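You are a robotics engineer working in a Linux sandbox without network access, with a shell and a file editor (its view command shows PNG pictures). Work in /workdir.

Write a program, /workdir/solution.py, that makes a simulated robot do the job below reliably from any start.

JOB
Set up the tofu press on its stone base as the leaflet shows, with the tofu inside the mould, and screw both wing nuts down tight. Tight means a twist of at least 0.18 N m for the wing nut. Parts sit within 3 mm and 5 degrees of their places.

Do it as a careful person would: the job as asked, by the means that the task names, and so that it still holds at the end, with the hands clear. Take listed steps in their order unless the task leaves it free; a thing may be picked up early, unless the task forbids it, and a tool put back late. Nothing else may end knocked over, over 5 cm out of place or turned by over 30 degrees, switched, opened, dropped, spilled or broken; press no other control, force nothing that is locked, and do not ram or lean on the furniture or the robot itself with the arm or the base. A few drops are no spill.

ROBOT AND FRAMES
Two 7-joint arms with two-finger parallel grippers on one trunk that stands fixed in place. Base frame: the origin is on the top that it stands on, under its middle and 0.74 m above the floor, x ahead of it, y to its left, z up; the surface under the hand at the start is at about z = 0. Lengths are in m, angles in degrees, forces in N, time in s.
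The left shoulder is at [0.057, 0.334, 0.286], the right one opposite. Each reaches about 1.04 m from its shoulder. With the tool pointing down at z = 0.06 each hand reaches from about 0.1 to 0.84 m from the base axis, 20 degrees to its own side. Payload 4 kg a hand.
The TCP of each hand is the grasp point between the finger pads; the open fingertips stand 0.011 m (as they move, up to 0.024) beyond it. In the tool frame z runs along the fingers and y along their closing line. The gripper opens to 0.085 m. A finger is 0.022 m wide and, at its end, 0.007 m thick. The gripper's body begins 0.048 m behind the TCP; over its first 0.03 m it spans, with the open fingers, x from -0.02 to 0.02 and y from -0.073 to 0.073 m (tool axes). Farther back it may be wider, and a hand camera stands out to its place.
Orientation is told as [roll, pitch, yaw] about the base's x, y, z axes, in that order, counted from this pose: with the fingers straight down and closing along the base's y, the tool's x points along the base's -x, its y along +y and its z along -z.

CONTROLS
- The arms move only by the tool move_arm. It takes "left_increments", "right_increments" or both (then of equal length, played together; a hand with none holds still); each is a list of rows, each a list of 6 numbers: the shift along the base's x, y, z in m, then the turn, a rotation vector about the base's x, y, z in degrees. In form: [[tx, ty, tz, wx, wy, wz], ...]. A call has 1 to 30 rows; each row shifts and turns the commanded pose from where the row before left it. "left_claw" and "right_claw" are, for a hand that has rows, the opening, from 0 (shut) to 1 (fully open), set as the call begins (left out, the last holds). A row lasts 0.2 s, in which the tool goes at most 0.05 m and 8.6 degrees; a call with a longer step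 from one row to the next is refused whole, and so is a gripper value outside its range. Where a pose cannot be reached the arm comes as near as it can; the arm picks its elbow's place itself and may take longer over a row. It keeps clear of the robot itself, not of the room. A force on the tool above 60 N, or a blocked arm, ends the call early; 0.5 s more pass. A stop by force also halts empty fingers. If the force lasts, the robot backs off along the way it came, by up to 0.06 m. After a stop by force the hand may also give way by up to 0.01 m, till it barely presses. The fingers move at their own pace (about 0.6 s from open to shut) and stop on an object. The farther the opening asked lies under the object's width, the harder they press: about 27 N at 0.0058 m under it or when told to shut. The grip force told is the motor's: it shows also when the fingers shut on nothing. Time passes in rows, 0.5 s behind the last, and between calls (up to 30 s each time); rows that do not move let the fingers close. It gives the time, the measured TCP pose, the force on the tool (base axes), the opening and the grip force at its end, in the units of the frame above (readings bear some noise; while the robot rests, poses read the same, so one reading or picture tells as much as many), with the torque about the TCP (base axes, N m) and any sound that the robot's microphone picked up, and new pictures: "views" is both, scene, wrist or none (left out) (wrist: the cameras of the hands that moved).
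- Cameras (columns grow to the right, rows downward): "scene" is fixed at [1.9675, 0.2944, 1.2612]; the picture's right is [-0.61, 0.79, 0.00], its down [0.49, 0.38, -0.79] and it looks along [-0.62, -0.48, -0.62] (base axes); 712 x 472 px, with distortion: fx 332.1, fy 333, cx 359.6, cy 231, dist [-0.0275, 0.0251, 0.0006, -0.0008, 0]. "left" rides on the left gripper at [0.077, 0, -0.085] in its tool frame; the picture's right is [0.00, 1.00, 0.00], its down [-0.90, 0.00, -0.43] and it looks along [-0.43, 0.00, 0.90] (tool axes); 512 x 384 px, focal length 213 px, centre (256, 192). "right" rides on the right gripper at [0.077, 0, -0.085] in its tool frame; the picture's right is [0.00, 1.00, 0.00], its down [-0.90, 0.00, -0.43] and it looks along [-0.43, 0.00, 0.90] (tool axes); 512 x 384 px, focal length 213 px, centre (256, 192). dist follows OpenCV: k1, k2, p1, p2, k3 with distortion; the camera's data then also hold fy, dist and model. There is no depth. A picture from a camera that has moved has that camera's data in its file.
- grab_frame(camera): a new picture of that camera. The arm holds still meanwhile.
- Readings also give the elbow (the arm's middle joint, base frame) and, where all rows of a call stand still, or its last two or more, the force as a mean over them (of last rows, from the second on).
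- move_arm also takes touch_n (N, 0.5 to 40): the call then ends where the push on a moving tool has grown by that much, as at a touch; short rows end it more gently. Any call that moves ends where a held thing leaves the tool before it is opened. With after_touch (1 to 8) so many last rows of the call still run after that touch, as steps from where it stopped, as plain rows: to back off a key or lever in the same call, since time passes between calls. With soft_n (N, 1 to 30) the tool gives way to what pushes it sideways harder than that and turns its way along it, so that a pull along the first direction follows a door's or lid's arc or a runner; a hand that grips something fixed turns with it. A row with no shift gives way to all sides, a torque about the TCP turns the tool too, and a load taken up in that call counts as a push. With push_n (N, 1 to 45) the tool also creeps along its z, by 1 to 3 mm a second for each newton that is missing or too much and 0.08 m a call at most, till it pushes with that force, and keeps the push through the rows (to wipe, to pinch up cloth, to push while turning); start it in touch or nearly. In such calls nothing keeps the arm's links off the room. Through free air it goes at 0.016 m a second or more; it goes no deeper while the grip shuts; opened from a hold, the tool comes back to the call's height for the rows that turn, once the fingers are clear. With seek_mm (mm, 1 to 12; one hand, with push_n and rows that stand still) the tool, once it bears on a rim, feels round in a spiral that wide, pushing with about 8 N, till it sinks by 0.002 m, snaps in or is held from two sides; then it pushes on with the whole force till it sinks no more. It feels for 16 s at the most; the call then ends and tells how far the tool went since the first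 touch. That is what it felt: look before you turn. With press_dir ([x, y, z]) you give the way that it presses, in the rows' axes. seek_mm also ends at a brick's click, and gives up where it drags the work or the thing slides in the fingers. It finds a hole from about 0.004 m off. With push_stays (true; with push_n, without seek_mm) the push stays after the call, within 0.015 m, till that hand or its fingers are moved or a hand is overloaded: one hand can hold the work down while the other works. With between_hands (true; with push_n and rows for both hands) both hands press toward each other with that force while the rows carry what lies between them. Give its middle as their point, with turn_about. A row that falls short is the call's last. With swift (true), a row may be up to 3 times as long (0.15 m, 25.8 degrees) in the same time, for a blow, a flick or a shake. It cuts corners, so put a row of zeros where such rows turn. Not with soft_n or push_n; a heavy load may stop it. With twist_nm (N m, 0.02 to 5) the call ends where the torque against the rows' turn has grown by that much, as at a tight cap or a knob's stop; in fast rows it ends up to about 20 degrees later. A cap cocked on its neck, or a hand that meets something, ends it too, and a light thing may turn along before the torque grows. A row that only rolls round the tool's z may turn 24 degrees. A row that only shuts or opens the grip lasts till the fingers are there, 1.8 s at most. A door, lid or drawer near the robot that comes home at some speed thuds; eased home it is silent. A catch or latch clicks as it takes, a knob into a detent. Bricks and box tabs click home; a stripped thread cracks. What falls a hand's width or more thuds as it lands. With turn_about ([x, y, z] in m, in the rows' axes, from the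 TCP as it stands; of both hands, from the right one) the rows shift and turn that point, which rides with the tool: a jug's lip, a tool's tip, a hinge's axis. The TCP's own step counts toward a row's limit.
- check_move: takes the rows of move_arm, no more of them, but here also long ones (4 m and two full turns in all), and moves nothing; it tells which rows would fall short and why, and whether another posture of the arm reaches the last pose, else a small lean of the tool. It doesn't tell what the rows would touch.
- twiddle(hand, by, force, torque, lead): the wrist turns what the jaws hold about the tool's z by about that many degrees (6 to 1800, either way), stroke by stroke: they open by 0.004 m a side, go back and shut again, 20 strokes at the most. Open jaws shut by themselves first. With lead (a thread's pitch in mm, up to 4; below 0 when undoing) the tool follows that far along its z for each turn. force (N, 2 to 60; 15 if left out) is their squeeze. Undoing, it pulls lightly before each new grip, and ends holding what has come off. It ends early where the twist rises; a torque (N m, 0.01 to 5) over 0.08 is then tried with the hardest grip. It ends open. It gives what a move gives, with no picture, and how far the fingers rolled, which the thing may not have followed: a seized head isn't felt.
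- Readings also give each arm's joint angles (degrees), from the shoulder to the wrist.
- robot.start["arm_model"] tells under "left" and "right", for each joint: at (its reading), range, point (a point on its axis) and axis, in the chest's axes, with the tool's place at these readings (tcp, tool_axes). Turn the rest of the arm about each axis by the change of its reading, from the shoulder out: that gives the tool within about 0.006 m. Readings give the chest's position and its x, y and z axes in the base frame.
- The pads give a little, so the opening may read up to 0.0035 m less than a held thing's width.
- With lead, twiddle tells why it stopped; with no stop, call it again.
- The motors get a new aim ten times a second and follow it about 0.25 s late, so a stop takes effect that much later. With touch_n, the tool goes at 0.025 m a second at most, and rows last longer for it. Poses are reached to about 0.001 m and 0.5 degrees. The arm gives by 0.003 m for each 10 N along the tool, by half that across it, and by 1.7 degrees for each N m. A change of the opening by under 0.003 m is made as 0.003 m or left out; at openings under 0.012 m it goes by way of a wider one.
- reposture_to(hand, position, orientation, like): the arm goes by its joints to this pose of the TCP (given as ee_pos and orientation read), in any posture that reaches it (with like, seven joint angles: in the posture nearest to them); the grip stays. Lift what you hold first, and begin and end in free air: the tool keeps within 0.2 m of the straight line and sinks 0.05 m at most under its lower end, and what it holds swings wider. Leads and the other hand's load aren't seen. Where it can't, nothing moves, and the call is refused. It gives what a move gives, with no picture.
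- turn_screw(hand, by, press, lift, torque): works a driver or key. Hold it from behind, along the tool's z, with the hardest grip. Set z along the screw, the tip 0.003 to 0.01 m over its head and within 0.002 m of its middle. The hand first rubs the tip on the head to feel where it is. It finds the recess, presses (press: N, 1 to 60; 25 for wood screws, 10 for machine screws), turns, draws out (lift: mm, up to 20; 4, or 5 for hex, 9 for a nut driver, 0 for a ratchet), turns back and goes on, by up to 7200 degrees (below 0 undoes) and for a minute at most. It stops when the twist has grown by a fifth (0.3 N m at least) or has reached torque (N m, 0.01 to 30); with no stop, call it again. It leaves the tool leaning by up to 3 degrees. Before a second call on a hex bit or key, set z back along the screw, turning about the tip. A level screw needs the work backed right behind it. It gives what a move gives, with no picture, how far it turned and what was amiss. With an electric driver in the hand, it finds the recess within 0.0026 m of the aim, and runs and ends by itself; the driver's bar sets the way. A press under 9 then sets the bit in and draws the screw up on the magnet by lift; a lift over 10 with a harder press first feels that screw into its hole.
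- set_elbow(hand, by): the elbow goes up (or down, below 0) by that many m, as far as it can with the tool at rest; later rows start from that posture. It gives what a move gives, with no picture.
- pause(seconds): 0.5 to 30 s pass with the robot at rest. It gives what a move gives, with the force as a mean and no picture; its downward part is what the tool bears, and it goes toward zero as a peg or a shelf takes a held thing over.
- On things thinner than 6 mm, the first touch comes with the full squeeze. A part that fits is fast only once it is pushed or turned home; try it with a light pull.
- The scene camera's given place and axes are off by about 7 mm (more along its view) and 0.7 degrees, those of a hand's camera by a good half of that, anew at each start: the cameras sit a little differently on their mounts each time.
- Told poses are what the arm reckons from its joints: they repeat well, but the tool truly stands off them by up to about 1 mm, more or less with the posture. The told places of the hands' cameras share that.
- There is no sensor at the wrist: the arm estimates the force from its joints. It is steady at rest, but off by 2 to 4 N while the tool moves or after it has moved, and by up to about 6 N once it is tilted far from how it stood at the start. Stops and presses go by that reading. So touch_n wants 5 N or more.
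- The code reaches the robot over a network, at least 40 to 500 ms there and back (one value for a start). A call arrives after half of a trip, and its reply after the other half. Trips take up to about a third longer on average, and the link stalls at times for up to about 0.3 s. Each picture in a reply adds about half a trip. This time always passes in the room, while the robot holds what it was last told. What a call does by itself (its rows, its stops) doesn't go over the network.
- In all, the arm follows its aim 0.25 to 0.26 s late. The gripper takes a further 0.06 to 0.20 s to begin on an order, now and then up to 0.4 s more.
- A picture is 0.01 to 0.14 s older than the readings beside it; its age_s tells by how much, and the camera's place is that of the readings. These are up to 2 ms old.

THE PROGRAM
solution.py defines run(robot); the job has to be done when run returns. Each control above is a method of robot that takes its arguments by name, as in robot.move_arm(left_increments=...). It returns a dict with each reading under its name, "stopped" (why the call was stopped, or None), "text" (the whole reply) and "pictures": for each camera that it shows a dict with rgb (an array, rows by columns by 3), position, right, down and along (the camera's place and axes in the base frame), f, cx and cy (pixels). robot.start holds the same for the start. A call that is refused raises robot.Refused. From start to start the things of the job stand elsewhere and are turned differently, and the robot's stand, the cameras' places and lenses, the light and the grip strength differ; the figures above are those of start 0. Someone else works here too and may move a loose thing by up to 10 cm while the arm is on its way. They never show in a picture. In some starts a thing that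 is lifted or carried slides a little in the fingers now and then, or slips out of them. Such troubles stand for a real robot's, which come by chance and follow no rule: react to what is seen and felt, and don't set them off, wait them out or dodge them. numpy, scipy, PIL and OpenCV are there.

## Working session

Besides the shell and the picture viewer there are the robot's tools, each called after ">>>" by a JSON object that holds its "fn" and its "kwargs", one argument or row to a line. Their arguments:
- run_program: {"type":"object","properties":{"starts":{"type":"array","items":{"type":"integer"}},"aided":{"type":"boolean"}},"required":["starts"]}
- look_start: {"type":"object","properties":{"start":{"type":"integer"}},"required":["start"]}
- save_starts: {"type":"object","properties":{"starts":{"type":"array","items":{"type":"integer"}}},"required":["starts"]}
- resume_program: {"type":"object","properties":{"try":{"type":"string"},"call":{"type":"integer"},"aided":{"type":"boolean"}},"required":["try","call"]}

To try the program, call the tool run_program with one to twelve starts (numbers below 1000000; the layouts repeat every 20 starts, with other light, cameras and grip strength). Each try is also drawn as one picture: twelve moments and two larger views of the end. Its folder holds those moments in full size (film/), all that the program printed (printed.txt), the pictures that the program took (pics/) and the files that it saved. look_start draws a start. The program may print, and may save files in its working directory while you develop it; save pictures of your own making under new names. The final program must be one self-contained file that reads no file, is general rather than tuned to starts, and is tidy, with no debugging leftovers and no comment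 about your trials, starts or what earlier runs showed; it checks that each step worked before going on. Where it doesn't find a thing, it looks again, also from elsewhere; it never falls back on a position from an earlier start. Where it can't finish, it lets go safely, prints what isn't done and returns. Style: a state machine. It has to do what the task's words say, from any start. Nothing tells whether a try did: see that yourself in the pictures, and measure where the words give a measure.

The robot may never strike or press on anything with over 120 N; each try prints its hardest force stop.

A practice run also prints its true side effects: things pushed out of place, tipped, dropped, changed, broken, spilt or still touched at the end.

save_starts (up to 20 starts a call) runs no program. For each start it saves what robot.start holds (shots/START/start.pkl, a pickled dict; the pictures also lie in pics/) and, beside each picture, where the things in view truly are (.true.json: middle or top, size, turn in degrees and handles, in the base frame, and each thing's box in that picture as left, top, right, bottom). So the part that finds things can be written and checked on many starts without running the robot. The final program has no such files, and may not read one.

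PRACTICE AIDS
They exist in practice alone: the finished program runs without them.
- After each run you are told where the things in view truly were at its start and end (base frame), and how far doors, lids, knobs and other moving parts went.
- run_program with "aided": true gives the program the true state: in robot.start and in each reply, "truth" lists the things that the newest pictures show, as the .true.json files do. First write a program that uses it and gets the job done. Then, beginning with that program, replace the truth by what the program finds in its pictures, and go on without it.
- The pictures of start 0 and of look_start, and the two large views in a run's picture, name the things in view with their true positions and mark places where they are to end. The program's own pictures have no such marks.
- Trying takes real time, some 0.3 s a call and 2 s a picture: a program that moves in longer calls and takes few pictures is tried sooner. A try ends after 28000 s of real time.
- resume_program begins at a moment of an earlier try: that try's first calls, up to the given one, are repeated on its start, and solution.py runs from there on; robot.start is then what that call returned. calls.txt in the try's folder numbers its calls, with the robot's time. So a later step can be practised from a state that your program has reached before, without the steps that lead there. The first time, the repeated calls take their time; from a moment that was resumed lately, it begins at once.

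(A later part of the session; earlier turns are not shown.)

```bash
cd /workdir && cat src/i_job.py
```

```text
# ---------------------------------------------------------------- the job, as a state machine

class Job:
    """Each state is a method that does one thing, checks it, and returns the next state."""

    PATIENCE, STROKES = 8, 18
    SIDES = {"right": ["drain board", "tofu", "pressing board", "block", "wing nut"],
             "left": ["crossbar", "long board", "long board", "short board", "short board", "wing nut"]}

    def __init__(self, robot):
        self.robot = robot
        self.bench = Bench()
        self.arms = right, left = [Pilot(robot, name, self.bench) for name in ("right", "left")]
        right.partner, left.partner = left, right
        self.arm = left
        self.uncalibrated = list(self.arms)
        self.todo = list(ORDER)
        self.part = None
        self.moves = []
        self.side_error = self.trouble = None
        self.troubles = self.surveys = self.attempts = self.shifts = self.strokes = 0

    def run(self):
        state = self.next_part
        while state:
            try:
                note(state.__name__, self.todo[:1])
                state = state()
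            except (Trouble, ValueError, self.robot.Refused) as trouble:
                print(f"{self.todo[0]}: {trouble}")
                if isinstance(trouble, ValueError): note("Error", __import__("traceback").format_exc()[-900:])  #DBG
                self.troubles += 1
                self.trouble = trouble
                state = self.recover if self.troubles <= self.PATIENCE + 3 else self.finish

    @property
    def move(self):
        return self.moves[0]

    @property
    def goal(self):
        return self.bench.base.pose @ self.move.goal

    def use(self, arm):
        arm.partner.park()
        self.arm = arm

    def overview(self):
        """Pictures of the table on the side of the arm, from other places each time."""
        arm, views = self.arm, []
        nudge = np.array([(0, 0), (0, 0), (0.05, -0.06), (-0.02, 0.06), (0.04, 0.03)][self.surveys % 5])
        self.surveys += 1
        for spot, yaw in (((0.52, 0.28), 35), ((0.44, 0.20), 90), ((0.44, 0.28), 140)):
            x, y = spot + nudge
            arm.travel(viewing_pose(np.array([x, y * arm.side, 0]), yaw * arm.side, 18, 0.44), FULL_OPENING)
            views.append(arm.look())
        return views

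    # ------------------------------------------------------------ states: finding things

    def get_bearings(self):
        """Finds the base and the things on one side, and learns how that side's camera sits on its hand."""
        bench, arm = self.bench, self.uncalibrated[0]
        self.use(arm)
        views = self.overview()
        finds = [find for view in views
                 for find in Bench().detect([view], "base", rest_poses("base", (0.52, 0), 0), 0.2, 2)]
        share, base = max(finds, key=lambda find: find[0], default=(0, None))
        note("base", share)
        if share < 0.5:
            raise Trouble("the stone base was not found")
        bench.press = [base]
        self.calibrate()
        self.uncalibrated.pop(0)
        for kind, poses, reach in (("leaflet", [flat_pose(0.2, 0, 0, yaw) for yaw in range(70, 111, 2)], 0.16),
                                   ("tray", rest_poses("tray", (0.48, 0.29 * arm.side), 0), 0.2)):
            if kind == "tray" or all(thing.kind != kind for thing in bench.furnishings):
                finds = bench.detect(views, kind, poses, reach, 6)
                note(kind, [round(f[0], 2) for f in finds], finds[0][1].centre * 1000 if finds else "")
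                bench.furnishings += [thing for share, thing in finds[:1] if share > 0.45]
        self.take_stock(views)
        edge = max([0.2] + [thing.centre[1] * arm.side + 0.075 for thing in bench.loose]
                   + [thing.centre[1] * arm.side + 0.16 for thing in bench.furnishings])
        bench.keep_out += [Thing("surroundings", pose((0.4, (edge + 0.2) * arm.side, 0)))]
        bench.keep_out += [Thing(stand, levelled(part.pose, TRAY_FLOOR * MM) @ pose(x * MM * X))
                           for part in bench.loose if arm.name == "left" for stand, x in STANDS.get(part.kind, [])]
        return self.next_part

    def calibrate(self):
        """Looks at the base from all round, and finds the camera mount with which the pictures agree."""
        arm, base = self.arm, self.bench.base
        angles = (-100, 25), (-35, 15), (35, 40), (100, 5), (60, 15), (50, -30)
        views = arm.look_at(base.pose[:3, 3] + 0.05 * Z, 0.30, angles)
        for view in views:
            poses = [levelled(base.pose, 0) @ flat_pose(0, 0, 0, swing) for swing in (-2, 0, 2)]
            view.error[:3] = base.pose[:3, 3] - search([view], base.shape, poses, 0.03)[0][:3, 3]
        body = Body([base], (30, 30, 0.7), (0.05, 0.05, 10), expected=levelled(base.pose, 0))
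        fit(views, [body], [], reaches=(7, 6, 5, 4, 3, 3), view_play=(6, 0.5))
        fit(views, [body], [], reaches=(3, 3, 2, 2, 2, 2), calibrate=arm)
        note("cal", [round(support([view], base, []), 2) for view in views], twist_between(CAMERA, arm.mount) * 1000)
        if len(views) < 3 or min(support([view], base, []) for view in views) < 0.5:
            arm.mount = CAMERA
            raise Trouble(f"the pictures of the {arm.name} camera do not agree")
        arm.outline_margin = 1.5 * MM
        arm.grey = np.median(np.vstack([view.sample(view.project(apply(base.pose, base.shape.core[:16]))[0])
                                        for view in views]), axis=0)

    def take_stock(self, views, wanted=()):
        """Finds the loose parts that are still to be fitted on this arm's side."""
        bench, side = self.bench, self.arm.side
        bench.loose = [part for part in bench.loose if part.pose[1, 3] * side < 0]
        for kind in self.SIDES[self.arm.name] + list(wanted):
            if sum(part.kind == kind for part in bench.loose) < self.todo.count(kind):
                poses = rest_poses(kind, (0.46, 0.27 * side), (13 if kind == "crossbar" else 3) * MM)
                finds = bench.detect(views, kind, poses, 0.27)
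                note(kind, [round(f[0], 2) for f in finds], finds[0][1].centre * 1000 if finds else "")
                bench.loose += [part for share, part in finds[:1] if share > 0.42]

    def next_part(self):
        if not self.todo or self.troubles > self.PATIENCE:
            return self.finish
        if self.uncalibrated:
            return self.get_bearings
        known = [part for part in self.bench.loose if part.kind == self.todo[0]]
        if not known:
            return self.look_around
        self.part = max(known, key=lambda part: (part is self.part, part.pose[1, 3] * self.arm.side > 0))
        self.use(self.arms[int(self.part.pose[1, 3] > 0)])
        return self.examine

    def look_around(self):
        """Searches both sides of the table for the next part."""
        kind = self.todo[0]
        for arm in sorted(self.arms, key=lambda arm: (kind not in self.SIDES[arm.name], arm is not self.arm)):
            self.use(arm)
            views = self.overview()
            self.take_stock(views, [kind])
            if any(part.kind == kind for part in self.bench.loose):
                return self.next_part
            if self.bench.find_stray(views, kind, (0.47, 0.22 * arm.side), 0.28):
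                return self.next_part
        raise Trouble("it is nowhere to be seen")

    def look_nearby(self):
        """Searches around the spot where the part last was."""
        spot = self.part.centre * (1, 1, 0)
        self.bench.loose.remove(self.part)
        self.use(self.arms[int(spot[1] > 0)])
        views = self.arm.look_at(spot + 0.02 * Z, 0.32, ((65, 22), (0, 10), (-65, 22)))
        self.part = self.bench.find_stray(views, self.part.kind, spot, 0.14)
        for view in views:
            record(view, self.bench.things)
        return self.next_part

    def examine(self):
        """Takes a close look at the part from two sides."""
        part, bench = self.part, self.bench
        views = self.arm.look_at(part.centre, 0.14 + 0.6 * part.shape.radius, ((50, 22), (-50, 22)))
        poses = [pose(part.pose[:3, 3], turn(Z, swing) @ part.pose[:3, :3]) for swing in (0, -3, 3, -7, 7)]
        if part.kind == "wing nut":
            lowest = apply(part.pose, part.shape.corners)[:, 2].min()
            poses += rest_poses(part.kind, part.centre, lowest if lowest > 0.018 else bench.ground(part.centre))
        before = part.pose
        for _ in range(2):
            part.pose = search(views, part.shape, poses, 0.035, known=bench.others(part))[0]
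            poses = [shifted(place, twist_between(before, part.pose)[:3] * (1, 1, 0)) for place in poses]
        spread = 8 if part.kind == "wing nut" else 2
        fit(views, [Body([part], (5, 5, 4), (spread, spread, 5))], bench.things, reaches=(5, 4, 4, 3, 2, 2))
        share = support(views, part, bench.things)
        note("examine", share, part.centre * 1000, part.pose[2, :3], TRUTH(views[-1], part))
        for view in views:
            record(view, bench.things)
        if share > borne_out(part.kind) and looks_right(views, part, bench.things):
            return self.return_to_nut if self.is_on_stud() else self.plan
        part.pose = before
        raise Lost("it is not where it was seen")

    # ------------------------------------------------------------ states: fitting a part

    def plan(self):
        """Chooses how to take the part to its seat: with one hand, or else from one hand to the other."""
        near, far = self.arm, self.arm.partner
        planners = [near.fit_alone, far.fit_alone, near.fit_with_partner, far.fit_with_partner]
        for planner in planners + [near.move_aside] * (self.shifts < 4):
            moves = planner(self.part)
            if moves:
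                note("plan", [(m.arm.name, m.purpose, m.grip.cost, round(m.arm.slack(m.goal @ m.grip.hand)), np.int32(m.goal[:3, 3] * 1000).tolist()) for m in moves])
                self.moves = [move._replace(goal=inverse(self.bench.base.pose) @ move.goal) for move in moves]
                self.use(self.move.arm)
                return self.pick
        if self.part.failed_grips and self.part.kind != "wing nut":
            self.part.failed_grips = []
            return self.plan
        return self.nudge

    def nudge(self):
        """Pushes a part that lies too near to something into the open."""
        self.shifts += 1
        if self.shifts > 6:
            raise Trouble("no grip is free")
        arm = self.arm
        start, end = arm.shove(self.part)
        arm.travel(shifted(start, 0.04 * Z), 0)
        if not arm.feel(start):
            arm.feel(end, touch=7)
            self.part.pose = shifted(self.part.pose, twist_between(start, arm.pose)[:3] * (0.7, 0.7, 0))
            arm.go(shifted(arm.pose, -4 * MM * unit(end[:3, 3] - start[:3, 3])))
        arm.go(shifted(arm.pose, 0.05 * Z), stride=0.015)
        self.part.failed_grips = []
        return self.examine

    def close_in(self, arm, grip, outward):
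        """From 0.06 m off in the direction outward, looks at the part once more, goes to it and grips it."""
        part, giver = self.part, arm.partner
        scene = self.bench.things + [giver.body]
        part.failed_grips.append(grip)
        arm.travel(shifted(part.pose @ grip.hand, 0.06 * outward), grip.opening)
        view = arm.look()
        if giver.load:
            find_in_hand([view], part, giver.pose, scene)
        else:
            fit([view], [Body([part], (2, 2, 0.5), (0.3, 0.3, 2))], scene, view_play=RIGID)
        share = support([view], part, scene)
        record(view, scene)
        if share < borne_out(part.kind) - (0.2 if giver.load else 0.05):
            part.failed_grips = []
            raise Trouble("it is no longer where it was seen")
        goal = part.pose @ grip.hand
        arm.go(shifted(goal, 0.035 * outward), stride=0.015)
        for distance in (4 * MM, 0):
            if arm.feel(shifted(goal, distance * outward)) and gap(arm.pose, goal)[0] > 2.5 * MM:
                raise Trouble("the fingers met something")
        arm.set_opening(grip.width - TOFU_SQUEEZE if part.kind == "tofu" else 0)
        note("pick", share, twist_between(goal, arm.pose)[:3] * 1000, arm.opening, arm.squeeze, arm.force, TRUTH(view, part))
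        if not self.is_gripping(arm, grip):
            raise Trouble("the fingers did not close on it")
        part.failed_grips = []
        view = arm.look()
        record(view, scene)
        astray = twist_between(np.eye(4), inverse(view.hand) @ goal) * (1, 0, 1, 0, 1, 0)
        arm.load, arm.hold = part, twisted(np.eye(4), astray) @ inverse(grip.hand)
        self.attempts = 0

    def pick(self):
        outward = way_out(self.part.pose @ self.move.grip.hand)
        self.close_in(self.arm, self.move.grip, outward)
        self.arm.go(shifted(self.arm.pose, 0.02 * outward), stride=0.006)
        return self.carry

    def is_gripping(self, arm, grip):
        if self.part.kind == "tofu":
            return arm.squeeze > 0.8 and arm.opening < grip.width
        return abs(arm.opening - grip.width) < 4.5

    def follow_load(self):
        """Checks that the part is still in the fingers, and notes where the hand has brought it."""
        self.part.pose = self.arm.pose @ self.arm.hold
        if not self.is_gripping(self.arm, self.move.grip):
            raise Trouble("it slipped out of the fingers")

    def hand_for(self, height):
        """The hand's pose that brings the part so many mm above its goal."""
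        return shifted(self.goal, height * MM * Z) @ inverse(self.arm.hold)

    def carry(self):
        height = {FIT: FITS[self.part.kind].gates[0] + 24, PUT_DOWN: 24, PASS_ON: 0}[self.move.purpose]
        self.follow_load()
        self.arm.travel(self.hand_for(height))
        self.follow_load()
        if self.move.purpose == FIT:
            self.arm.partner.watch_over(self.arm.pose, self.hand_for(0), skip=2 * self.troubles)
            self.side_error = None
        return {FIT: self.lower, PUT_DOWN: self.put_down, PASS_ON: self.take_over}[self.move.purpose]

    def take_over(self):
        """The other hand grips the part that is held out to it, and the first lets go."""
        giver, (taker, grip, _, _) = self.arm, self.moves[1]
        self.close_in(taker, grip, -(self.part.pose @ grip.hand)[:3, 2])
        giver.set_opening(self.moves.pop(0).grip.opening)
        giver.load, self.arm = None, taker
        giver.draw_back(0.07)
        giver.park()
        return self.carry

    def watch(self):
        """Measures, from above and from the side, how the part sits in the hand and where the press is."""
        part, bench, arm = self.part, self.bench, self.arm
        views = top, side = arm.look(), arm.partner.look()
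        self.follow_load()
        if part.kind == "tofu":
            part.shape = model_tofu(round(arm.opening))
        scene = bench.things + [arm.body]
        if self.side_error is None:
            bench.press_body().move(np.r_[likely_shift(top, bench.press, scene), 0, 0, 0])
            side.error[:3] = -likely_shift(side, bench.press, scene, range(-3, 4))
            fit(views, [bench.press_body()], scene, (5, 4, 3, 3, 2), (RIGID, LOOSE))
        else:
            side.error = self.side_error
        if not bench.shows_press(views, scene):
            record(side, scene)
            record(top, scene)
            raise Displaced("the press is no longer where it was seen")
        slid = find_in_hand(views, part, top.hand, scene)
        fit(views, [Body([part], 1, (1.5, 2, 2), axes=top.hand[:3, :3]), bench.press_body()], scene, (3, 2, 2),
            (RIGID, LOOSE))
        self.side_error = side.error
        change = twist_between(arm.hold, inverse(top.hand) @ part.pose)
        arm.hold = twisted(arm.hold, change * (1 if slid else 0.6))
        part.pose = top.hand @ arm.hold
        error = twist_between(self.move.goal, inverse(bench.base.pose) @ part.pose)
        note("  watch", np.array([support([view], thing, scene) for thing in (part, bench.base) for view in views]), "chg", np.r_[change[:3] * 1000, np.degrees(change[3:])].round(1), "err", np.r_[error[:3] * 1000, np.degrees(error[3:])].round(1), "F", round(arm.force[2]), TRUTH(top, part))
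        for view in views:
            record(view, scene)
        if max(support([view], part, scene) for view in views) < borne_out(part.kind) - 0.12:
            raise Trouble("it is not seen between the fingers")
        return misfit(part, self.goal)

    def lower(self):
        """Steers the part down by sight, in small steps wherever it is about to enter a close fit."""
        arm, (gates, play), stop = self.arm, FITS[self.part.kind], self.move.grip.stop
        aside, height = self.watch()
        hovers, unloaded = 0, arm.force[2]
        while height > stop + 0.5:
            gate = max([gate for gate in gates if gate < height + 0.5], default=-9)
            lined_up = aside < play * (0.55 + 0.05 * hovers)
            if height - gate > 10:
                goal = self.hand_for(max(gate + 7, stop - 1.5))
            elif height - gate > 3.2 or (height > gate and not lined_up):
                goal = self.hand_for(max(height - 2.7, gate + 1.5))
                goal = twisted(goal, twist_between(goal, arm.pose) * (0.35, 0.35, 0, 0.35, 0.35, 0.35))
                hovers += height - gate < 3.2
            else:
                goal = shifted(arm.pose, min(gate - 2.5 - height, -2.5) * MM * Z)
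            touch = 5 + min(2 * self.attempts, 6) * (height < gates[-1] - 3)
            touched = arm.feel(goal, touch) or arm.force[2] > unloaded + touch + 1
            aside, height = self.watch()
            if touched and height > stop + 2:
                note("BLOCKED", height)
                return self.try_again
            if touched:
                break
        return self.start_thread if self.part.kind == "wing nut" else self.release

    def try_again(self):
        """By turns, lifts the part a little to line it up anew, and lets the hand feel round for the way in."""
        self.attempts += 1
        if self.attempts > 6:
            raise Trouble("it does not go home")
        if self.attempts % 2 or self.part.kind == "tofu":
            self.arm.go(shifted(self.arm.pose, 8 * MM * Z), stride=0.004)
        else:
            self.arm.play([[0.0] * 6] * 3, push_n=6, seek_mm=2.5, press_dir=[0, 0, -1])
            note("SEEK", self.arm.force)
        return self.lower

    def put_down(self):
        self.shifts += 1
        self.arm.feel(self.hand_for(-2), touch=5)
        self.part.pose = self.arm.pose @ self.arm.hold
        return self.release

    def start_thread(self):
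        """Turns the nut onto its thread as far as the wrist goes, and lets go of it."""
        arm, nut = self.arm, self.part
        arm.partner.park()
        arm.turn_about_z(-STROKE_END - arm.wrist_strain(arm.pose), TIGHT + 0.1, about=nut.pose[:3, 3] - arm.pose[:3, 3])
        nut.pose = flat_pose(*self.goal[:3, 3], heading((arm.pose @ arm.hold)[:3, 0]))
        arm.set_opening(NUT_SPAN + 12)
        arm.load = None
        self.strokes = 0
        view = arm.look()
        fit([view], [Body([nut], (0.7, 0.7, 2), (1, 1, 8))], self.bench.things, view_play=RIGID)
        note("on stud", support([view], nut, self.bench.things), (nut.pose[:3, 3] - self.goal[:3, 3]) * 1000, TRUTH(view, nut))
        record(view, self.bench.things)
        if support([view], nut, self.bench.things) < borne_out(nut.kind) - 0.12:
            raise Trouble("it does not stay on the stud")
        nut.pose = flat_pose(*self.goal[:3, 3], heading(nut.pose[:3, 0]))
        return self.screw

    def is_on_stud(self):
        """Whether the part is a nut that sits on a stud, and has not been turned there in vain."""
        seen = inverse(self.bench.base.pose) @ self.part.pose
        x, y, z = seen[:3, 3] / MM
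        return (self.part.kind == "wing nut" and seen[2, 2] > 0.96 and np.hypot(abs(x) - STUD_X, y) < 25
                and -8 < z - BAR_TOP < (10 if self.strokes <= self.STROKES else 5))

    def return_to_nut(self):
        above = shifted(levelled(self.part.pose, BAR_TOP * MM), 0.065 * Z)
        self.arm.travel(pose(above[:3, 3], hand_rotation(self.arm.easy_yaw(above))), NUT_SPAN + 12)
        self.moves = [Move(self.arm, grips("wing nut")[0], None, FIT)]
        self.strokes = 0
        return self.screw

    def screw(self):
        """Half a turn: the half-open fingers come in behind the wings and push them round like a fork."""
        arm, nut = self.arm, self.part
        self.strokes += 1
        if self.strokes > self.STROKES:
            raise Trouble("it does not get tight")
        place = pose((*nut.pose[:2, 3], (BAR_TOP + 6 + finger_reach(FORK)) * MM))
        easy = arm.easy_yaw(place)
        meeting = wrap(heading(nut.pose[:3, 0]) + 90 + FORK_ANGLE - easy - 25, 180) + 25
        arm.go(place @ pose(rotation=hand_rotation(easy + meeting + 25)), swing=8)
        arm.set_opening(FORK)
        if abs(arm.opening - FORK) > 4:
            raise Trouble("the fingers do not get in between its wings")
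        tight = self.push_round()
        yaw = split_yaw(arm.pose[:3, :3])[0]
        nut.pose = flat_pose(*nut.pose[:2, 3], BAR_TOP * MM, yaw - FORK_ANGLE - 90)
        note("stroke", self.strokes, yaw - FORK_ANGLE - 90, arm.force, arm.moment[2], arm.opening)
        arm.go(place @ pose(rotation=hand_rotation(yaw + 25)))
        arm.set_opening(NUT_SPAN + 12)
        if not tight:
            return self.screw
        self.moves = [self.move._replace(goal=inverse(self.bench.base.pose) @ nut.pose)]
        return self.release

    def push_round(self):
        """Turns to the stroke's end, in small steps while the nut resists. Returns whether it read as tight twice."""
        arm, slow_steps, proofs = self.arm, 0, 0
        for _ in range(120):
            rest = STROKE_END + arm.wrist_strain(arm.pose)
            if proofs == 2 or rest < 3:
                break
            if not slow_steps:
                slow_steps = 12 * arm.turn_about_z(-rest, TIGHT + 0.05)
                continue
            arm.play([[0, 0, 0, 0, 0, -2.0], [0.0] * 6, [0.0] * 6])
            note("twists", arm.moment[2], arm.squeeze)
            proofs += arm.moment[2] >= TIGHT and arm.squeeze >= PRYING
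            slow_steps = 12 if arm.squeeze > PRYING / 2 else slow_steps - 1
        return proofs == 2

    def release(self):
        arm = self.arm
        arm.set_opening(min(self.move.grip.opening, self.move.grip.width + 7))
        arm.load = None
        self.part.shape = model(self.part.kind)
        arm.go(shifted(arm.pose, 0.055 * Z), stride=0.01)
        arm.partner.park()
        return self.inspect if self.move.purpose == FIT else self.next_part

    def inspect(self):
        """Checks from two sides that the part sits where it should."""
        part, bench, seat = self.part, self.bench, self.move.goal
        views = self.arm.look_at(part.centre, 0.15 + 0.6 * part.shape.radius, ((-45, 22), (45, 22)))
        Body(bench.press + [part], 1, 1).move(np.r_[likely_shift(views[0], bench.press, bench.things), 0, 0, 0])
        fit(views, [Body([part], 3, 3), bench.press_body()], bench.things)
        error = twist_between(seat, inverse(bench.base.pose) @ part.pose)
        note("INSPECT", part.kind, support(views, part, bench.things), error[:3] * 1000, np.degrees(error[3:]), TRUTH(views[-1], part))
        aside, height = misfit(part, bench.base.pose @ seat)
        for view in views:
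            record(view, bench.things)
        if not bench.shows_press(views, bench.things):
            raise Displaced("the press is no longer where it was seen")
        if support(views, part, bench.things) < borne_out(part.kind) - 0.1 or aside > 2.5 or not -4.5 < height < 2.5:
            raise Trouble("it does not sit in its place")
        seen = inverse(bench.base.pose) @ part.pose
        part.pose = bench.base.pose @ levelled(seen, seat[2, 3])
        fit(views, [Body([part], (2, 2, 0.1), (0.05, 0.05, 2)), bench.press_body()], bench.things, reaches=(2, 2, 2))
        bench.loose.remove(part)
        bench.press.append(part)
        self.todo.pop(0)
        self.part, self.moves = None, []
        self.troubles = self.shifts = 0
        return self.next_part

    # ------------------------------------------------------------ states: trouble, and the end

    def recover(self):
        """Frees the empty hands, and chooses how to go on."""
        lost = isinstance(self.trouble, Lost)
        for arm in (self.arm.partner, self.arm):
            used = [move.grip for move in self.moves if move.arm is arm]
            if arm.load:
                self.part.pose = arm.pose @ arm.hold
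                if not self.is_gripping(arm, used[0]):
                    arm.load, lost = None, True
                    self.part.shape = model(self.part.kind)
            if not arm.load and arm.opening < FULL_OPENING - 2:
                arm.set_opening(max([arm.opening] + [grip.opening for grip in used]))
                with suppress(Trouble):
                    arm.draw_back()
        if isinstance(self.trouble, Displaced):
            return self.find_press
        if self.arm.load:
            return self.start_over
        return self.look_nearby if lost and self.troubles <= self.PATIENCE else self.next_part

    def start_over(self):
        """With the part still in the hand: brings it to its goal once more, or else puts it down."""
        arm = self.arm
        arm.partner.park()
        with suppress(Trouble):
            arm.go(shifted(arm.pose, 0.02 * Z), stride=0.005)
        self.attempts += 4
        self.follow_load()
        if self.attempts > 7 or self.troubles > self.PATIENCE:
            place = arm.spare_place(self.part, self.move.grip)
            if place is not None:
                self.moves = [self.move._replace(goal=inverse(self.bench.base.pose) @ place, purpose=PUT_DOWN)]
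        return self.carry

    def find_press(self):
        """Looks for the press with a free hand, while the other keeps out of the way."""
        holder, seeker = self.arm, self.arm.partner
        seeker.park()
        holder.travel(holder.parking)
        views = seeker.look_at(self.bench.base.centre, 0.33, ((50, 20), (-50, 20)))
        if not self.bench.follow_press(views):
            raise Displaced("the press was not found")
        seeker.park()
        return self.carry if holder.load else self.next_part

    def finish(self):
        """Lets go of what a hand may still hold, takes both hands out of the way, and reports."""
        for arm in (self.arm, self.arm.partner):
            for step in [arm.let_go] * bool(arm.load) + [arm.park]:
                with suppress(Trouble, ValueError, self.robot.Refused):
                    step()
        print(f"Not done: {', '.join(self.todo)}." if self.todo else "The press is set up and both nuts are tight.")


def run(robot):
    Job(robot).run()
```

```bash
cd /workdir && cat src/f_bench.py src/g_parts.py
```

```text
# ---------------------------------------------------------------- what is known of the table

Look = namedtuple("Look", "redness yellowness brightness")
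ANY = (-9, 9)
GREY, WOOD = Look((-0.1, 0.12), (-0.15, 0.16), (0.5, 9)), Look((0.12, 0.6), (0.12, 0.7), ANY)
LOOKS = {"base": Look(ANY, ANY, ANY), "tofu": GREY, "leaflet": Look((-0.1, 0.2), (-0.15, 0.24), (0.7, 9)),
         "tray": Look(ANY, ANY, (0, 0.65))}

STANDS = {"long board": [("rack", 0)], "short board": [("rack", 0)], "crossbar": [("trestle", -70), ("trestle", 70)]}
LYING = turn(X, 90)
RESTS = {"wing nut": [LYING @ turn(Z, NUT_ROLL), LYING @ turn(Z, -NUT_ROLL), LYING, turn(X, NUT_PITCH), np.eye(3)]}
# By how much a part may have rolled over in a fall; the parts that are the same upside down.
ROLLS = {"drain board": (0, 30), "long board": (0, 45, 90, 135, 180), "short board": (0, 45, 90, 135, 180),
         "pressing board": (0, 45, 90, 135, 180), "tofu": (0, 90), "block": (0, 90), "crossbar": (0, 90)}
REVERSIBLE = ("tofu", "block", "crossbar")


def resting(kind, rotation, spot, ground):
    """The pose at which a thing, turned so, lies on the ground with its middle over the spot."""
    shape = model(kind)
    middle = rotation @ shape.centre
    return pose((spot[0] - middle[0], spot[1] - middle[1], ground - (shape.corners @ rotation[2]).min()), rotation)


def rest_poses(kind, spot, ground, rests=None):
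    """Poses over a spot in all the ways that the thing can be turned about the upright."""
    step = np.clip(np.degrees(4 * MM / model(kind).radius), 2, 12)
    poses = []
    for rest in rests or RESTS.get(kind, [np.eye(3)]):
        upright = abs(rest[2, 2]) > 0.99
        yaws = [0] if upright and kind == "block" else np.arange(0, 180 if upright or kind in REVERSIBLE else 360, step)
        poses += [resting(kind, turn(Z, yaw) @ rest, spot, ground) for yaw in yaws]
    return poses


def levelled(place, height):
    return flat_pose(*place[:2, 3], height, heading(place[:3, 0]))


def looks_right(views, thing, scene):
    redness, yellowness, brightness = tint(views, thing, scene)
    if len(redness) < 5:
        return False
    if thing.kind == "wing nut":
        return np.mean(yellowness - 1.5 * redness > 0.3) > 0.2
    ranges = LOOKS.get(thing.kind, WOOD)
    return all(low < np.median(values) < high for values, (low, high) in zip((redness, yellowness, brightness), ranges))


def borne_out(kind):
    """The support above which a close picture counts as showing the thing. Shiny brass shows few of its edges."""
    return 0.4 if kind == "wing nut" else 0.55


def clearance(shape, place, things):
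    """About the least gap between a shape and the things or the table; below 0 where they overlap."""
    points = apply(place, np.vstack([shape.points, shape.corners]))
    least = points[:, 2].min()
    for thing in things:
        near = points[np.linalg.norm(points - thing.centre, axis=1) < thing.shape.radius + 0.03]
        if len(near):
            theirs = apply(inverse(place) @ thing.pose, thing.shape.points[::1 + len(thing.shape.points) // 900])
            least = min(least, -thing.shape.depth(apply(inverse(thing.pose), near)).max(), -shape.depth(theirs).max())
    return least


class Bench:
    """What has been found: furnishings, loose parts, the press (its base and what sits on it), places to avoid."""

    def __init__(self):
        self.furnishings, self.loose, self.press = [], [], []
        self.keep_out = []

    @property
    def things(self):
        return self.furnishings + self.loose + self.press

    @property
    def base(self):
        return self.press[0]

    def others(self, thing):
        return [other for other in self.things if other is not thing]

    def seated(self, kind):
        """Poses of the parts of a kind that sit on the base, in its frame."""
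        return [inverse(self.base.pose) @ part.pose for part in self.press if part.kind == kind]

    def ground(self, spot):
        for tray in self.furnishings:
            if tray.kind == "tray" and tray.shape.depth(apply(inverse(tray.pose), [[*spot[:2], 2.5 * MM]]))[0] > 0:
                return TRAY_FLOOR * MM
        return 0.0

    def is_free(self, shape, place, margin, ignoring, besides=()):
        things = [thing for thing in [*self.things, *self.keep_out, *besides] if thing is not ignoring]
        return clearance(shape, place, things) > margin * MM

    def elbow_room(self, part):
        """A function that tells how far some points stay beside the nearest edge of anything but the part."""
        edges = np.vstack([apply(thing.pose, thing.shape.points) for thing in self.others(part) + self.keep_out])
        tree = cKDTree(edges[:, :2])
        return lambda points: tree.query(points[:, :2])[0].min()

    def detect(self, views, kind, poses, reach, count=4, tumbled=False):
        """Searches the views for a thing not yet known. Returns (support, thing) for the likely finds, best first."""
        finds = []
        for place in search(views, model(kind), poses, reach, count, self.things):
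            thing = Thing(kind, place)
            if tumbled:
                settle(views, thing, self.things)
            tilt = 5 if tumbled else 0.5
            fit(views, [Body([thing], (5, 5, 3), (tilt, tilt, 5))], self.things, view_play=RIGID)
            if looks_right(views, thing, self.things) and not (tumbled and self.is_taken(thing)):
                finds.append((support(views, thing, self.things), thing))
        return sorted(finds, key=lambda find: -find[0])

    def is_taken(self, thing):
        """Whether much of a thing would lie inside other things or under the table."""
        core = apply(thing.pose, thing.shape.core)
        inside = [other.shape.depth(apply(inverse(other.pose), core)) > MM for other in self.others(thing)]
        return np.any(inside + [core[:, 2] < -MM], axis=0).mean() > 0.15

    def find_stray(self, views, kind, spot, reach):
        """Searches around a spot for a part that was moved or fell, however it lies and whatever it lies on."""
        rests = RESTS.get(kind) or [turn(X, roll) for roll in ROLLS[kind]]
        finds = []
        for ground in (0.005, 0.025, 0.05, 0.075, 0.1, 0.125):
            for rest in rests:
                finds += self.detect(views, kind, rest_poses(kind, spot, ground, [rest]), reach, 2, tumbled=True)
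                share, part = max(finds, key=lambda find: find[0], default=(0, None))
                note("   stray", ground, share, part and part.centre * 1000, part and part.pose[2, :3], part and TRUTH(views[-1], part))
            if share > borne_out(kind) + 0.2:
                break
        if share > borne_out(kind) - 0.05:
            if kind in REVERSIBLE and part.pose[2, 2] < 0:
                middle = pose(part.shape.centre)
                part.pose = part.pose @ middle @ pose(rotation=turn(X, 180)) @ inverse(middle)
            self.loose.append(part)
            return part
        return None

    def press_body(self, mm=2.0, degrees=0.5):
        return Body(self.press, (mm, mm, 0.7), (0.08, 0.08, degrees), expected=levelled(self.base.pose, 0))

    def shows_press(self, views, scene):
        """Whether the views bear out the press at its place, by the three of its parts that they show best."""
        return np.mean(sorted(support(views, thing, scene) for thing in self.press)[-3:]) > 0.54

    def follow_press(self, views):
        """Finds the press anew near its last place. Returns whether the views bear it out."""
        poses = [levelled(self.base.pose, 0) @ flat_pose(0, 0, 0, swing) for swing in np.arange(-90, 90, 1.5)]
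        before = self.base.pose
        self.press_body().move(twist_between(before, search(views, self.base.shape, poses, 0.13)[0]))
        fit(views, [self.press_body(5, 3)], self.things, reaches=(5, 4, 3, 3, 2, 2))
        if self.shows_press(views, self.things):
            return True
        self.press_body().move(twist_between(self.base.pose, before))
        return False


# ---------------------------------------------------------------- how each part is gripped and where it goes

ORDER = ["drain board", "tofu", "long board", "long board", "short board", "short board",
         "pressing board", "block", "crossbar", "wing nut", "wing nut"]

# gates: the heights above its seat at which a part enters a close fit; play: its sideways room there (mm).
Fit = namedtuple("Fit", "gates play")
FITS = {"drain board": Fit((6,), 1.5), "tofu": Fit((1,), 1.5), "long board": Fit((20, 12, 8), 1.0),
        "short board": Fit((60, 30), 0.7), "pressing board": Fit((16,), 1.3), "block": Fit((27,), 1.0),
        "crossbar": Fit((32, 8), 0.6), "wing nut": Fit((11,), 0.6)}

# hand: the hand's pose in the part's frame; width: between the pads (mm); opening: with which they come and go;
# stop: how far above its seat the part is let go, where the fingers reach below it.
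Grip = namedtuple("Grip", "hand width opening cost stop")
TOFU_SQUEEZE = 6.5

# Fingers this far apart (mm) meet a nut's wings this many degrees short of their line; a stroke's end for the wrist.
FORK, FORK_ANGLE, STROKE_END = 28, 43, 100
# A nut counts as tight at this twist (N m), far above what is asked, with its wings prying at the fingers so hard (N).
TIGHT, PRYING = 0.45, 10


def way_out(hand):
    """The steepest direction in which the pads can slide off what is between them."""
    return unit(Z - hand[:3, 1] * hand[2, 1])


def top_grips(tips, width, leans, yaws=(0, 180), frame=np.eye(3), cost=0, room=9, stop=0):
    """Grips from above (in a turned frame), best lean first, whose lowest corner is as deep as tips (mm)."""
    found = []
    for (rank, lean), yaw in product(enumerate(leans), yaws):
        rotation = frame @ hand_rotation(yaw, lean)
        middle = tips + frame[:, 2] * 11 * np.sin(np.radians(abs(lean))) - rotation[:, 2] * finger_reach(width)
        found.append(Grip(pose(middle * MM, rotation), width, round(width + room), cost + rank, stop))
    return found


def nut_grips():
    """From above by the wing tips, to screw it on; along its axis when it lies; by the tips when it rests on them."""
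    found = top_grips((0, 0, 8), NUT_SPAN, (0,), (90, 270))
    for side in SIGNS:
        for cost, roll, depth, leans in ((0, 0, 6, [0]), (2, 0, 4, [0]), (4, NUT_ROLL, 6.5, [0]),
                                         (6, -NUT_ROLL, 6.5, [0]), (7, 0, 7, [14, -14])):
            frame = turn(Z, roll) @ turn(X, -90 * side)
            found += top_grips(frame @ (0, 0, -depth) + (0, 0, 9.7), 19.4, leans, frame=frame, cost=cost)
        frame = turn(X, -NUT_PITCH * side)
        floor = (model("wing nut").corners @ frame[:, 2]).min() / MM
        found += top_grips(16.5 * Z + frame[:, 2] * (floor + 1.6 - 16.5 * frame[2, 2]), NUT_SPAN, (0,), (90, 270), frame, 9)
    return found


def side_grips(kind):
    """Grips on a part's box, from all sides and at all places along them, for when it lies awkwardly."""
    shape = model(kind)
    solids = shape.solids[:1] if kind == "pressing board" else shape.solids
    corners = np.vstack([solid.corners for solid in solids]) / MM
    middle, size = (corners.max(0) + corners.min(0)) / 2, np.ptp(corners, axis=0)
    found = []
    for (across, up), sign in product(permutations(np.eye(3), 2), SIGNS):
        frame = np.c_[np.cross(across, up * sign), across, up * sign]
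        length, width, height = size @ np.abs(frame)
        for offset in np.linspace(-1, 1, 1 + 2 * int(length / 32)) * max(length / 2 - 14, 0) * (length >= 32):
            tips = middle + frame @ (offset, 0, max(1.5 - height / 2, height / 2 - (26 if kind == "tofu" else 14)))
            if width < 70:
                found += top_grips(tips, width, (0,), frame=frame, cost=8 + abs(offset) / 8, room=7)
    return found


@cache
def grips(kind):
    if kind == "wing nut":
        return nut_grips()
    if kind == "block":
        frames = [turn(Z, yaw) @ LYING for yaw in range(0, 360, 20)]
        return usual_grips(kind) + [grip for frame in frames
                                    for grip in top_grips(frame @ (0, 0, -8) + 18 * Z, 36, (0,), frame=frame, cost=8)]
    return usual_grips(kind) + side_grips(kind)


def usual_grips(kind):
    all_round = range(0, 360, 30)
    if kind == "drain board":
        return [grip for side in SIGNS for offset, depth in ((0, 12.5), (0, 18), (25, 12.5), (-25, 12.5))
                for grip in top_grips((offset, 46.85 * side, depth), 13.7, (0, 10, -10), room=6,
                                      cost=depth - 12.5 + abs(offset) / 4)]
    if kind == "tofu":
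        return top_grips((0, 0, 8), 52, (10, 20, 0, -15))
    if kind == "long board":
        return top_grips((0, 0, 46.5), 10, (5, 12, -5, -12))
    if kind == "short board":
        return top_grips((0, 0, 46), 10, (5, 12, -5, -12, 18, -18))
    if kind == "pressing board":
        return top_grips((0, 0, 19), 15, (0, 10, -10, 20, -20), all_round)
    if kind == "block":
        return top_grips((0, 0, 12), 42, (0, 10, -10, 20, -20), all_round)
    return top_grips((0, 0, -4), 28, (10, 0), stop=4.5)


def seats(bench, kind):
    """The poses, in the base's frame, at which a part may end, judged by the parts that sit there already."""
    def on(below, x, y, z):
        return levelled(below, below[2, 3]) @ pose((x * MM, y * MM, z * MM))

    def middle(poses):
        return np.mean([place[:3, 3] for place in poses], axis=0)

    if kind == "drain board":
        places = [on(np.eye(4), 0, 0, RECESS_FLOOR)]
    elif kind == "tofu":
        places = [on(*bench.seated("drain board"), 0, 0, SLAT_TOP)]
    elif kind == "long board":
        places = [on(*bench.seated("drain board"), 0, 34 * side, PLATE_TOP) for side in SIGNS]
        for first in bench.seated(kind):
            taken, free = sorted(places, key=lambda place: gap(place, first)[0])
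            places = [shifted(free, np.clip(first[:3, 3] - taken[:3, 3], -0.5 * MM, 0.5 * MM) * (1, 1, 0))]
    elif kind == "short board":
        places = []
        for end in SIGNS:
            a, b = (apply(board, (0.055 * end * np.sign(board[0, 0]), 0, 0)) for board in bench.seated("long board"))
            across = 90 + np.clip(wrap(heading(b - a) - 90, 180), -0.7, 0.7)
            places.append(flat_pose(*(a + b) / 2, across))
        places = [place for place in places if all(gap(place, other)[0] > 0.02 for other in bench.seated(kind))]
    elif kind == "pressing board":
        sides, ends = bench.seated("long board"), bench.seated("short board")
        yaw = np.mean([wrap(heading(side[:3, 0]), 180) for side in sides])
        places = [flat_pose(middle(ends)[0], middle(sides)[1], bench.seated("tofu")[0][2, 3] + 36 * MM, yaw)]
    elif kind == "block":
        places = [on(*bench.seated("pressing board"), 0, 0, 10) @ flat_pose(0, 0, 0, yaw) for yaw in (0, 60, 120)]
    elif kind == "crossbar":
        places = [flat_pose(0, 0, max(bench.seated("block")[0][2, 3] + 36 * MM, SHOULDER * MM))]
    else:
        places = [flat_pose(STUD_X * MM * end, 0, (STUD_TOP - FITS[kind].gates[0]) * MM, yaw)
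                  for end in SIGNS for yaw in range(0, 180, 20)
                  if all(nut[0, 3] * end < 0 for nut in bench.seated(kind))]
    return [place @ flat_pose(0, 0, 0, yaw) for place in places for yaw in (0, 180)]


def misfit(part, goal):
    """How far the part's underside lies beside the goal's at its worst point, and how far above it at most (mm)."""
    heights = part.shape.corners @ goal[2, :3]
    corners = part.shape.corners[heights < heights.min() + MM]
    if part.kind in ("block", "wing nut"):
        corners = np.zeros((1, 3))
    error = (apply(part.pose, corners) - apply(goal, corners)) / MM
    return np.linalg.norm(error[:, :2], axis=1).max(), error[:, 2].max()
```

```bash
cd /workdir && cat src/h_pilot.py
```

```text
# ---------------------------------------------------------------- choosing grips and ways

FIT, PUT_DOWN, PASS_ON = "fit", "put down", "pass on"
Move = namedtuple("Move", "arm grip goal purpose")
OVER_ALL_PARTS, OVER_ALL_THINGS = 0.085, 0.36
# The fingers point down at least this much when they take a part up or set it down.
STEEP = -0.65


def hands_apart(give, take):
    """Whether one hand can come to its grip on a part, and the other leave its own, without their touching."""
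    giver, taker = hand_model(give.opening), hand_model(take.opening)
    high = pose(Z)
    return all(clearance(taker, high @ take.hand @ pose(-a * Z), [Thing("hand", high @ give.hand @ pose(-b * Z), giver)])
               > 3 * MM for a, b in ((0, 0), (0.02, 0), (0, 0.02)))


class Pilot(Arm):
    """An arm that knows the table. It finds grips and ways such that its joints are at ease and nothing is hit."""

    def __init__(self, robot, name, bench):
        super().__init__(robot, name)
        self.bench = bench
        self.partner = None
        self.load = self.hold = None
        self.parking = pose((0.40, 0.46 * self.side, 0.30), hand_rotation(90 * self.side))

    @property
    def body(self):
        return Thing("hand", self.pose, hand_model(round(self.opening)))

    def is_clear(self, place, opening, margin):
        """Whether the hand at a pose, and its load, stay margin mm off all else."""
        movers = [(hand_model(round(opening)), place)] + ([(self.load.shape, place @ self.hold)] if self.load else [])
        return all(self.bench.is_free(*mover, margin, self.load, [self.partner.body]) for mover in movers)

    def ways(self, goal, opening):
        """Waypoints up from here, across at the lowest clear height and down to goal: straight, or by an easy spot."""
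        lowest = max(self.pose[2, 3], goal[2, 3])
        if np.linalg.norm(goal[:2, 3] - self.pose[:2, 3]) > 0.03:
            below = apply(self.pose @ self.hold, self.load.shape.corners)[:, 2].min() if self.load else np.inf
            lowest = max(lowest, OVER_ALL_PARTS + max(self.pose[2, 3] - below, 0.025))
        spot = pose((0.54, 0.3 * self.side, 0), self.pose[:3, :3])
        yaw = self.easy_yaw(spot) + (self.wrist_strain(self.pose) + self.wrist_strain(goal)) / 2
        for detour in ([], [spot], [pose(spot[:3, 3], hand_rotation(yaw))]):
            for height in np.arange(lowest, 0.5, 0.02):
                level = [shifted(place, Z * (height - place[2, 3])) for place in (self.pose, *detour, goal)]
                if all(self.is_clear(place, opening, 15) for place in self.route(level[1:], 0.025, 15, level[0])):
                    yield [*level, goal]
                    break

    def try_travel(self, goal, opening):
        """Goes to goal if there is a way that the arm can take. Returns whether there was."""
        for waypoints in self.ways(goal, opening or self.opening):
            if self.can_reach(waypoints):
                self.go(*waypoints, opening=opening, stride=0.02 if self.load else 0.035)
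                return True
        return False

    def travel(self, goal, opening=None):
        remedies = [self.untangle, self.rise]
        while not self.try_travel(goal, opening):
            if not remedies:
                raise Trouble(f"the {self.name} arm finds no way to its goal")
            remedies.pop()()

    def rise(self):
        """Goes up above all things as far as it can, and turns the fingers down on the way."""
        note("RISE", self.name, self.joints)
        top = pose((*self.pose[:2, 3], OVER_ALL_THINGS), hand_rotation(split_yaw(self.pose[:3, :3])[0]))
        clear = shifted(self.pose, min(OVER_ALL_THINGS - self.pose[2, 3], 0.08) * Z)
        self.play(rows_through(self.route([clear, top], 0.025)))

    def untangle(self):
        """Goes by the joints to the posture that has the most room to move."""
        note("UNTANGLE", self.name, self.joints)
        self.rise()
        for _ in range(4 if self.pose[2, 3] > OVER_ALL_THINGS - 0.1 else 0):
            with suppress(self.robot.Refused):
                return self.change_posture(shifted(self.parking, 0.08 * Z), [-20 * self.side, 9, 0, 90, 0, 80, 110])

    def let_go(self):
        """Sets its load down on whatever is below."""
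        height = apply(self.pose @ self.hold, self.load.shape.corners)[:, 2].min()
        self.feel(shifted(self.pose, -height * Z), touch=5)
        self.set_opening(self.opening + 9)
        self.load = None
        self.draw_back()

    def draw_back(self, distance=0.055):
        self.go(self.pose @ pose(-distance * Z), stride=0.01)

    def park(self):
        if np.linalg.norm(self.pose[:2, 3] - self.parking[:2, 3]) > 0.01:
            self.travel(self.parking, FULL_OPENING)
        if self.is_tangled:
            self.untangle()

    def watch_over(self, high, low, skip):
        """Goes to the best side view, after skip others, of the load that the partner lowers from high to low."""
        part, worker = self.partner.load, self.partner.body.shape
        hands = [Thing("hand", place, worker) for place in (high, twisted(high, twist_between(high, low) / 2), low)]
        points = apply(hands[1].pose @ self.partner.hold, part.shape.points[::1 + len(part.shape.points) // 100])
        target, options = points.mean(0), []
        for yaw, slant, roll, distance in product(range(0, 360, 20), (48, 62), (0, 90, -90), (0.2, 0.25, 0.3, 0.36)):
            place = viewing_pose(target, yaw, slant, distance, roll, 12)
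            wrists = [apply(hand, -self.HAND * Z)[1] for hand in (place, high)]
            if (wrists[0] - wrists[1]) * self.side > 0.17 and min(self.slack(place), self.slack(shifted(place, 0.1 * Z))) > 20:
                eye = apply(place, CAMERA[:3, 3])
                hidden = np.any([blocked(cover.shape.solids, *(apply(inverse(cover.pose), p) for p in (eye, points)), 0)
                                 for cover in [hands[1]] + self.bench.press], axis=0)
                options.append(((1 - hidden.mean()) * (abs(unit(eye - target) @ high[:3, 1]) + 0.2) / distance, place))
        free = (place for _, place in sorted(options, key=lambda option: -option[0])
                if all(self.bench.is_free(hand_model(FULL_OPENING), shifted(place, rise * Z), 24, part, hands)
                       for rise in (0, 0.05, 0.1, 0.15)))
        skipped = list(islice(free, skip))
        for place in chain(free, skipped):
            if self.try_travel(place, FULL_OPENING):
                note("spot", np.int32(place[:3, 3] * 1000), place[:3, 2])
                break

    def look_at(self, target, distance, angles):
        """Pictures of a target, each from about a (turn from the easiest yaw, slant) that the hand can take."""
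        views = []
        for swing, slant in angles:
            yaw = self.easy_yaw(pose(target)) - self.side * swing
            options = (viewing_pose(target, yaw + dy, slant + ds, distance + dd)
                       for dd in (0, 0.04, 0.08) for dy in (0, 25, -25, 50, -50) for ds in (0, 12, 24, -12))
            for place in options:
                if self.slack(place) > 10 and self.is_clear(place, FULL_OPENING, 17) and self.try_travel(place, FULL_OPENING):
                    views.append(self.look())
                    break
        if not views:
            raise Trouble(f"the {self.name} hand finds no place to look from")
        return views

    def strain(self, hand, lift=0):
        """A cost for the joints of lowering the hand to a pose by lift mm; infinite if they cannot."""
        slack = min(self.slack(shifted(hand, rise * MM * Z)) for rise in (0, lift))
        return 100 / slack if slack > 4 else np.inf

    def has_room(self, part, grip, place, lift, stop):
        hand = place @ grip.hand
        return all(self.bench.is_free(hand_model(grip.opening), shifted(hand, rise * MM * way_out(hand)), 0.8, part)
                   for rise in np.linspace(stop, lift, 4))

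    def ways_to_lift(self, part):
        """(cost, grip) for the grips that can lift the part as it lies; from the far side, high over all else."""
        lift = 45 if part.centre[1] * self.side > -0.1 else 200
        hands = [(grip, part.pose @ grip.hand) for grip in grips(part.kind)
                 if all(grip is not failed for failed in part.failed_grips)]
        costs = [(self.strain(hand, lift) + grip.cost / 2, grip) for grip, hand in hands if hand[2, 2] < STEEP]
        return [(cost, grip) for cost, grip in costs if cost < np.inf and self.has_room(part, grip, part.pose, 45, 0)]

    def ways_to_seat(self, part):
        """(cost, grip, the best goal for it) for the grips that can lower the part onto one of its seats."""
        goals, lift, found = self.fitting_goals(part.kind), FITS[part.kind].gates[0] + 30, []
        for grip in grips(part.kind):
            hands = [(goal @ grip.hand, goal) for goal in goals if (goal @ grip.hand)[2, 2] < STEEP]
            costs = [(self.strain(hand, lift) + gap(part.pose, goal)[1] / 90 + 20 * max(hand[1, 2] * self.side, 0), goal)
                     for hand, goal in hands if all(grip is not failed for failed in part.failed_grips)]
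            for cost, goal in sorted(costs, key=lambda option: option[0])[:6]:
                if cost < np.inf and self.has_room(part, grip, goal, lift, grip.stop):
                    found.append((cost + grip.cost / 2, grip, goal))
                    break
        return found

    def pairs(self, part, taker):
        """Grips of this arm on the part as it lies, each with a grip and a goal of the taker's, best first."""
        both = product(self.ways_to_lift(part), taker.ways_to_seat(part))
        return [(give, take, goal) for (_, give), (_, take, goal) in sorted(both, key=lambda p: p[0][0] + p[1][0])]

    def fitting_goals(self, kind):
        """The seats that this arm may aim at. Of two studs it leaves its partner the one in easier reach."""
        goals = [self.bench.base.pose @ seat for seat in seats(self.bench, kind)]
        if kind != "wing nut":
            return goals
        studs = np.array([goal[:3, 3] for goal in goals])
        reaches = np.maximum(np.linalg.norm(studs - self.shoulder, axis=1),
                             np.linalg.norm(studs[::-1] - self.partner.shoulder, axis=1))
        return [goal for goal, reach in zip(goals, reaches) if reach < reaches.min() + 0.01]

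    def fit_alone(self, part):
        for give, take, goal in self.pairs(part, self):
            if give is take:
                return [Move(self, give, goal, FIT)]
        return None

    def fit_with_partner(self, part):
        """This arm lifts the part and holds it out to the other, which takes it by a side that suits its seat."""
        for give, take, goal in self.pairs(part, self.partner)[:400]:
            if abs(give.hand[:3, 2] @ take.hand[:3, 2]) < 0.6 and hands_apart(give, take):
                meeting = self.meeting(part, give, take)
                if meeting is not None:
                    return [Move(self, give, meeting, PASS_ON), Move(self.partner, take, goal, FIT)]
        return None

    def move_aside(self, part):
        """Lifts a part by any grip that is free, to put it down where there is room for a better one."""
        for _, grip in sorted(self.ways_to_lift(part), key=lambda option: option[0])[:3]:
            place = self.spare_place(part, grip)
            if place is not None:
                return [Move(self, grip, place, PUT_DOWN)]
        return None

    def meeting(self, part, give, take):
        """A low pose of the part beside the press at which both hands, leaning apart, have it at ease."""
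        down, across = (unit(take.hand[:3, 2] + sign * give.hand[:3, 2]) for sign in (1, -1))
        own_axes = np.c_[across, np.cross(down, across), down]
        axes = np.c_[self.side * Y, self.side * X, -Z]
        options = []
        for swing, lean, pitch, x, y, z in product(range(-60, 61, 20), (-20, 0, 20), (0, 25), (0.44, 0.52, 0.6),
                                                   (0.1, 0.18, 0.26), (0.11, 0.17, 0.24)):
            rotation = turn(Z, swing) @ turn(Y, pitch) @ turn(X, lean) @ axes @ own_axes.T
            place = pose((x, y * self.side, z) - rotation @ part.shape.centre, rotation)
            cost = self.strain(place @ give.hand, 30) + max(self.partner.strain(place @ take.hand @ pose(-back * Z), 30)
                                                           for back in (0, 0.06))
            options.append((cost + 25 * z - 12 * y, place))
        for cost, place in sorted(options, key=lambda option: option[0]):
            movers = [(hand_model(grip.opening), place @ grip.hand @ pose(-back * Z))
                      for grip in (give, take) for back in (0, 0.06)] + [(part.shape, place)]
            if cost < np.inf and all(self.bench.is_free(*mover, 25, part) for mover in movers):
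                return place
        return None

    def spare_place(self, part, grip):
        """A pose with room round it, in both arms' reach if may be, where the part can rest on its lowest face."""
        upward = part.pose[2, :3]
        face = np.sign(upward) * (np.abs(upward) == np.abs(upward).max())
        rest = Rotation.align_vectors([Z], [part.pose[:3, :3] @ face])[0].as_matrix() @ part.pose[:3, :3]
        room, options = self.bench.elbow_room(part), []
        for x, y, swing in product(np.arange(0.36, 0.66, 0.02), np.arange(0.08, 0.46, 0.02), range(-90, 91, 15)):
            spot = x, y * self.side
            place = resting(part.kind, turn(Z, swing) @ rest, spot, self.bench.ground(spot))
            gap_all_round = min(room(apply(place, part.shape.points[::5])), 0.025)
            if gap_all_round > 0.006 and np.linalg.norm(part.centre[:2] - spot) > 0.03:
                far = max(np.linalg.norm(spot - self.partner.shoulder[:2]) - 0.62, 0)
                cost = self.strain(place @ grip.hand, 60) + 100 * far - 300 * gap_all_round + abs(swing) / 200
                options.append((cost, place))
        for cost, place in sorted(options, key=lambda option: option[0]):
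            if (cost < np.inf and self.bench.is_free(part.shape, shifted(place, 3 * MM * Z), 2, part)
                    and self.has_room(part, grip, place, 45, grip.stop)):
                return place
        return None

    def shove(self, part):
        """Start and end for the shut fingers to push a part along the ground, to where it has room and is in reach."""
        points, room, options = apply(part.pose, part.shape.points), self.bench.elbow_room(part), []
        outward = unit((part.centre - self.shoulder) * (1, 1, 0))
        for azimuth, height, lean in product(range(0, 360, 15), (4, 6.5, 10.5), (0, 14)):
            ahead, left, _ = turn(Z, azimuth).T
            gaps = [room(points + way * ahead) for way in (0.01, 0.02, 0.035)]
            cramped = max(0.3 - np.linalg.norm((part.centre + 0.035 * ahead - self.shoulder)[:2]), 0)
            tips = np.r_[part.centre[:2], points[:, 2].min() + height * MM]
            yaw = self.easy_yaw(pose(tips))
            rotation = turn(np.cross(Z, outward), lean) @ hand_rotation(yaw + wrap(azimuth + 90 - yaw, 180))
            behind = ((points - tips) @ ahead)[np.abs((points - tips) @ left) < 0.013].min()
            ends = [pose(tips + (behind + way) * ahead, rotation) @ pose(-finger_reach(0) * MM * Z)
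                    for way in (-0.018, 0.006, 0.03)]
            if all(self.strain(end, 40) < 12 and self.bench.is_free(hand_model(0), end, 1.5, part) for end in ends):
                options.append((sum(np.minimum(gaps, 0.04)) - 3 * cramped - (height + lean) * MM / 10, ends[::2]))
        if not options:
            raise Trouble("no grip is free")
        return max(options, key=lambda option: option[0])[1]
```

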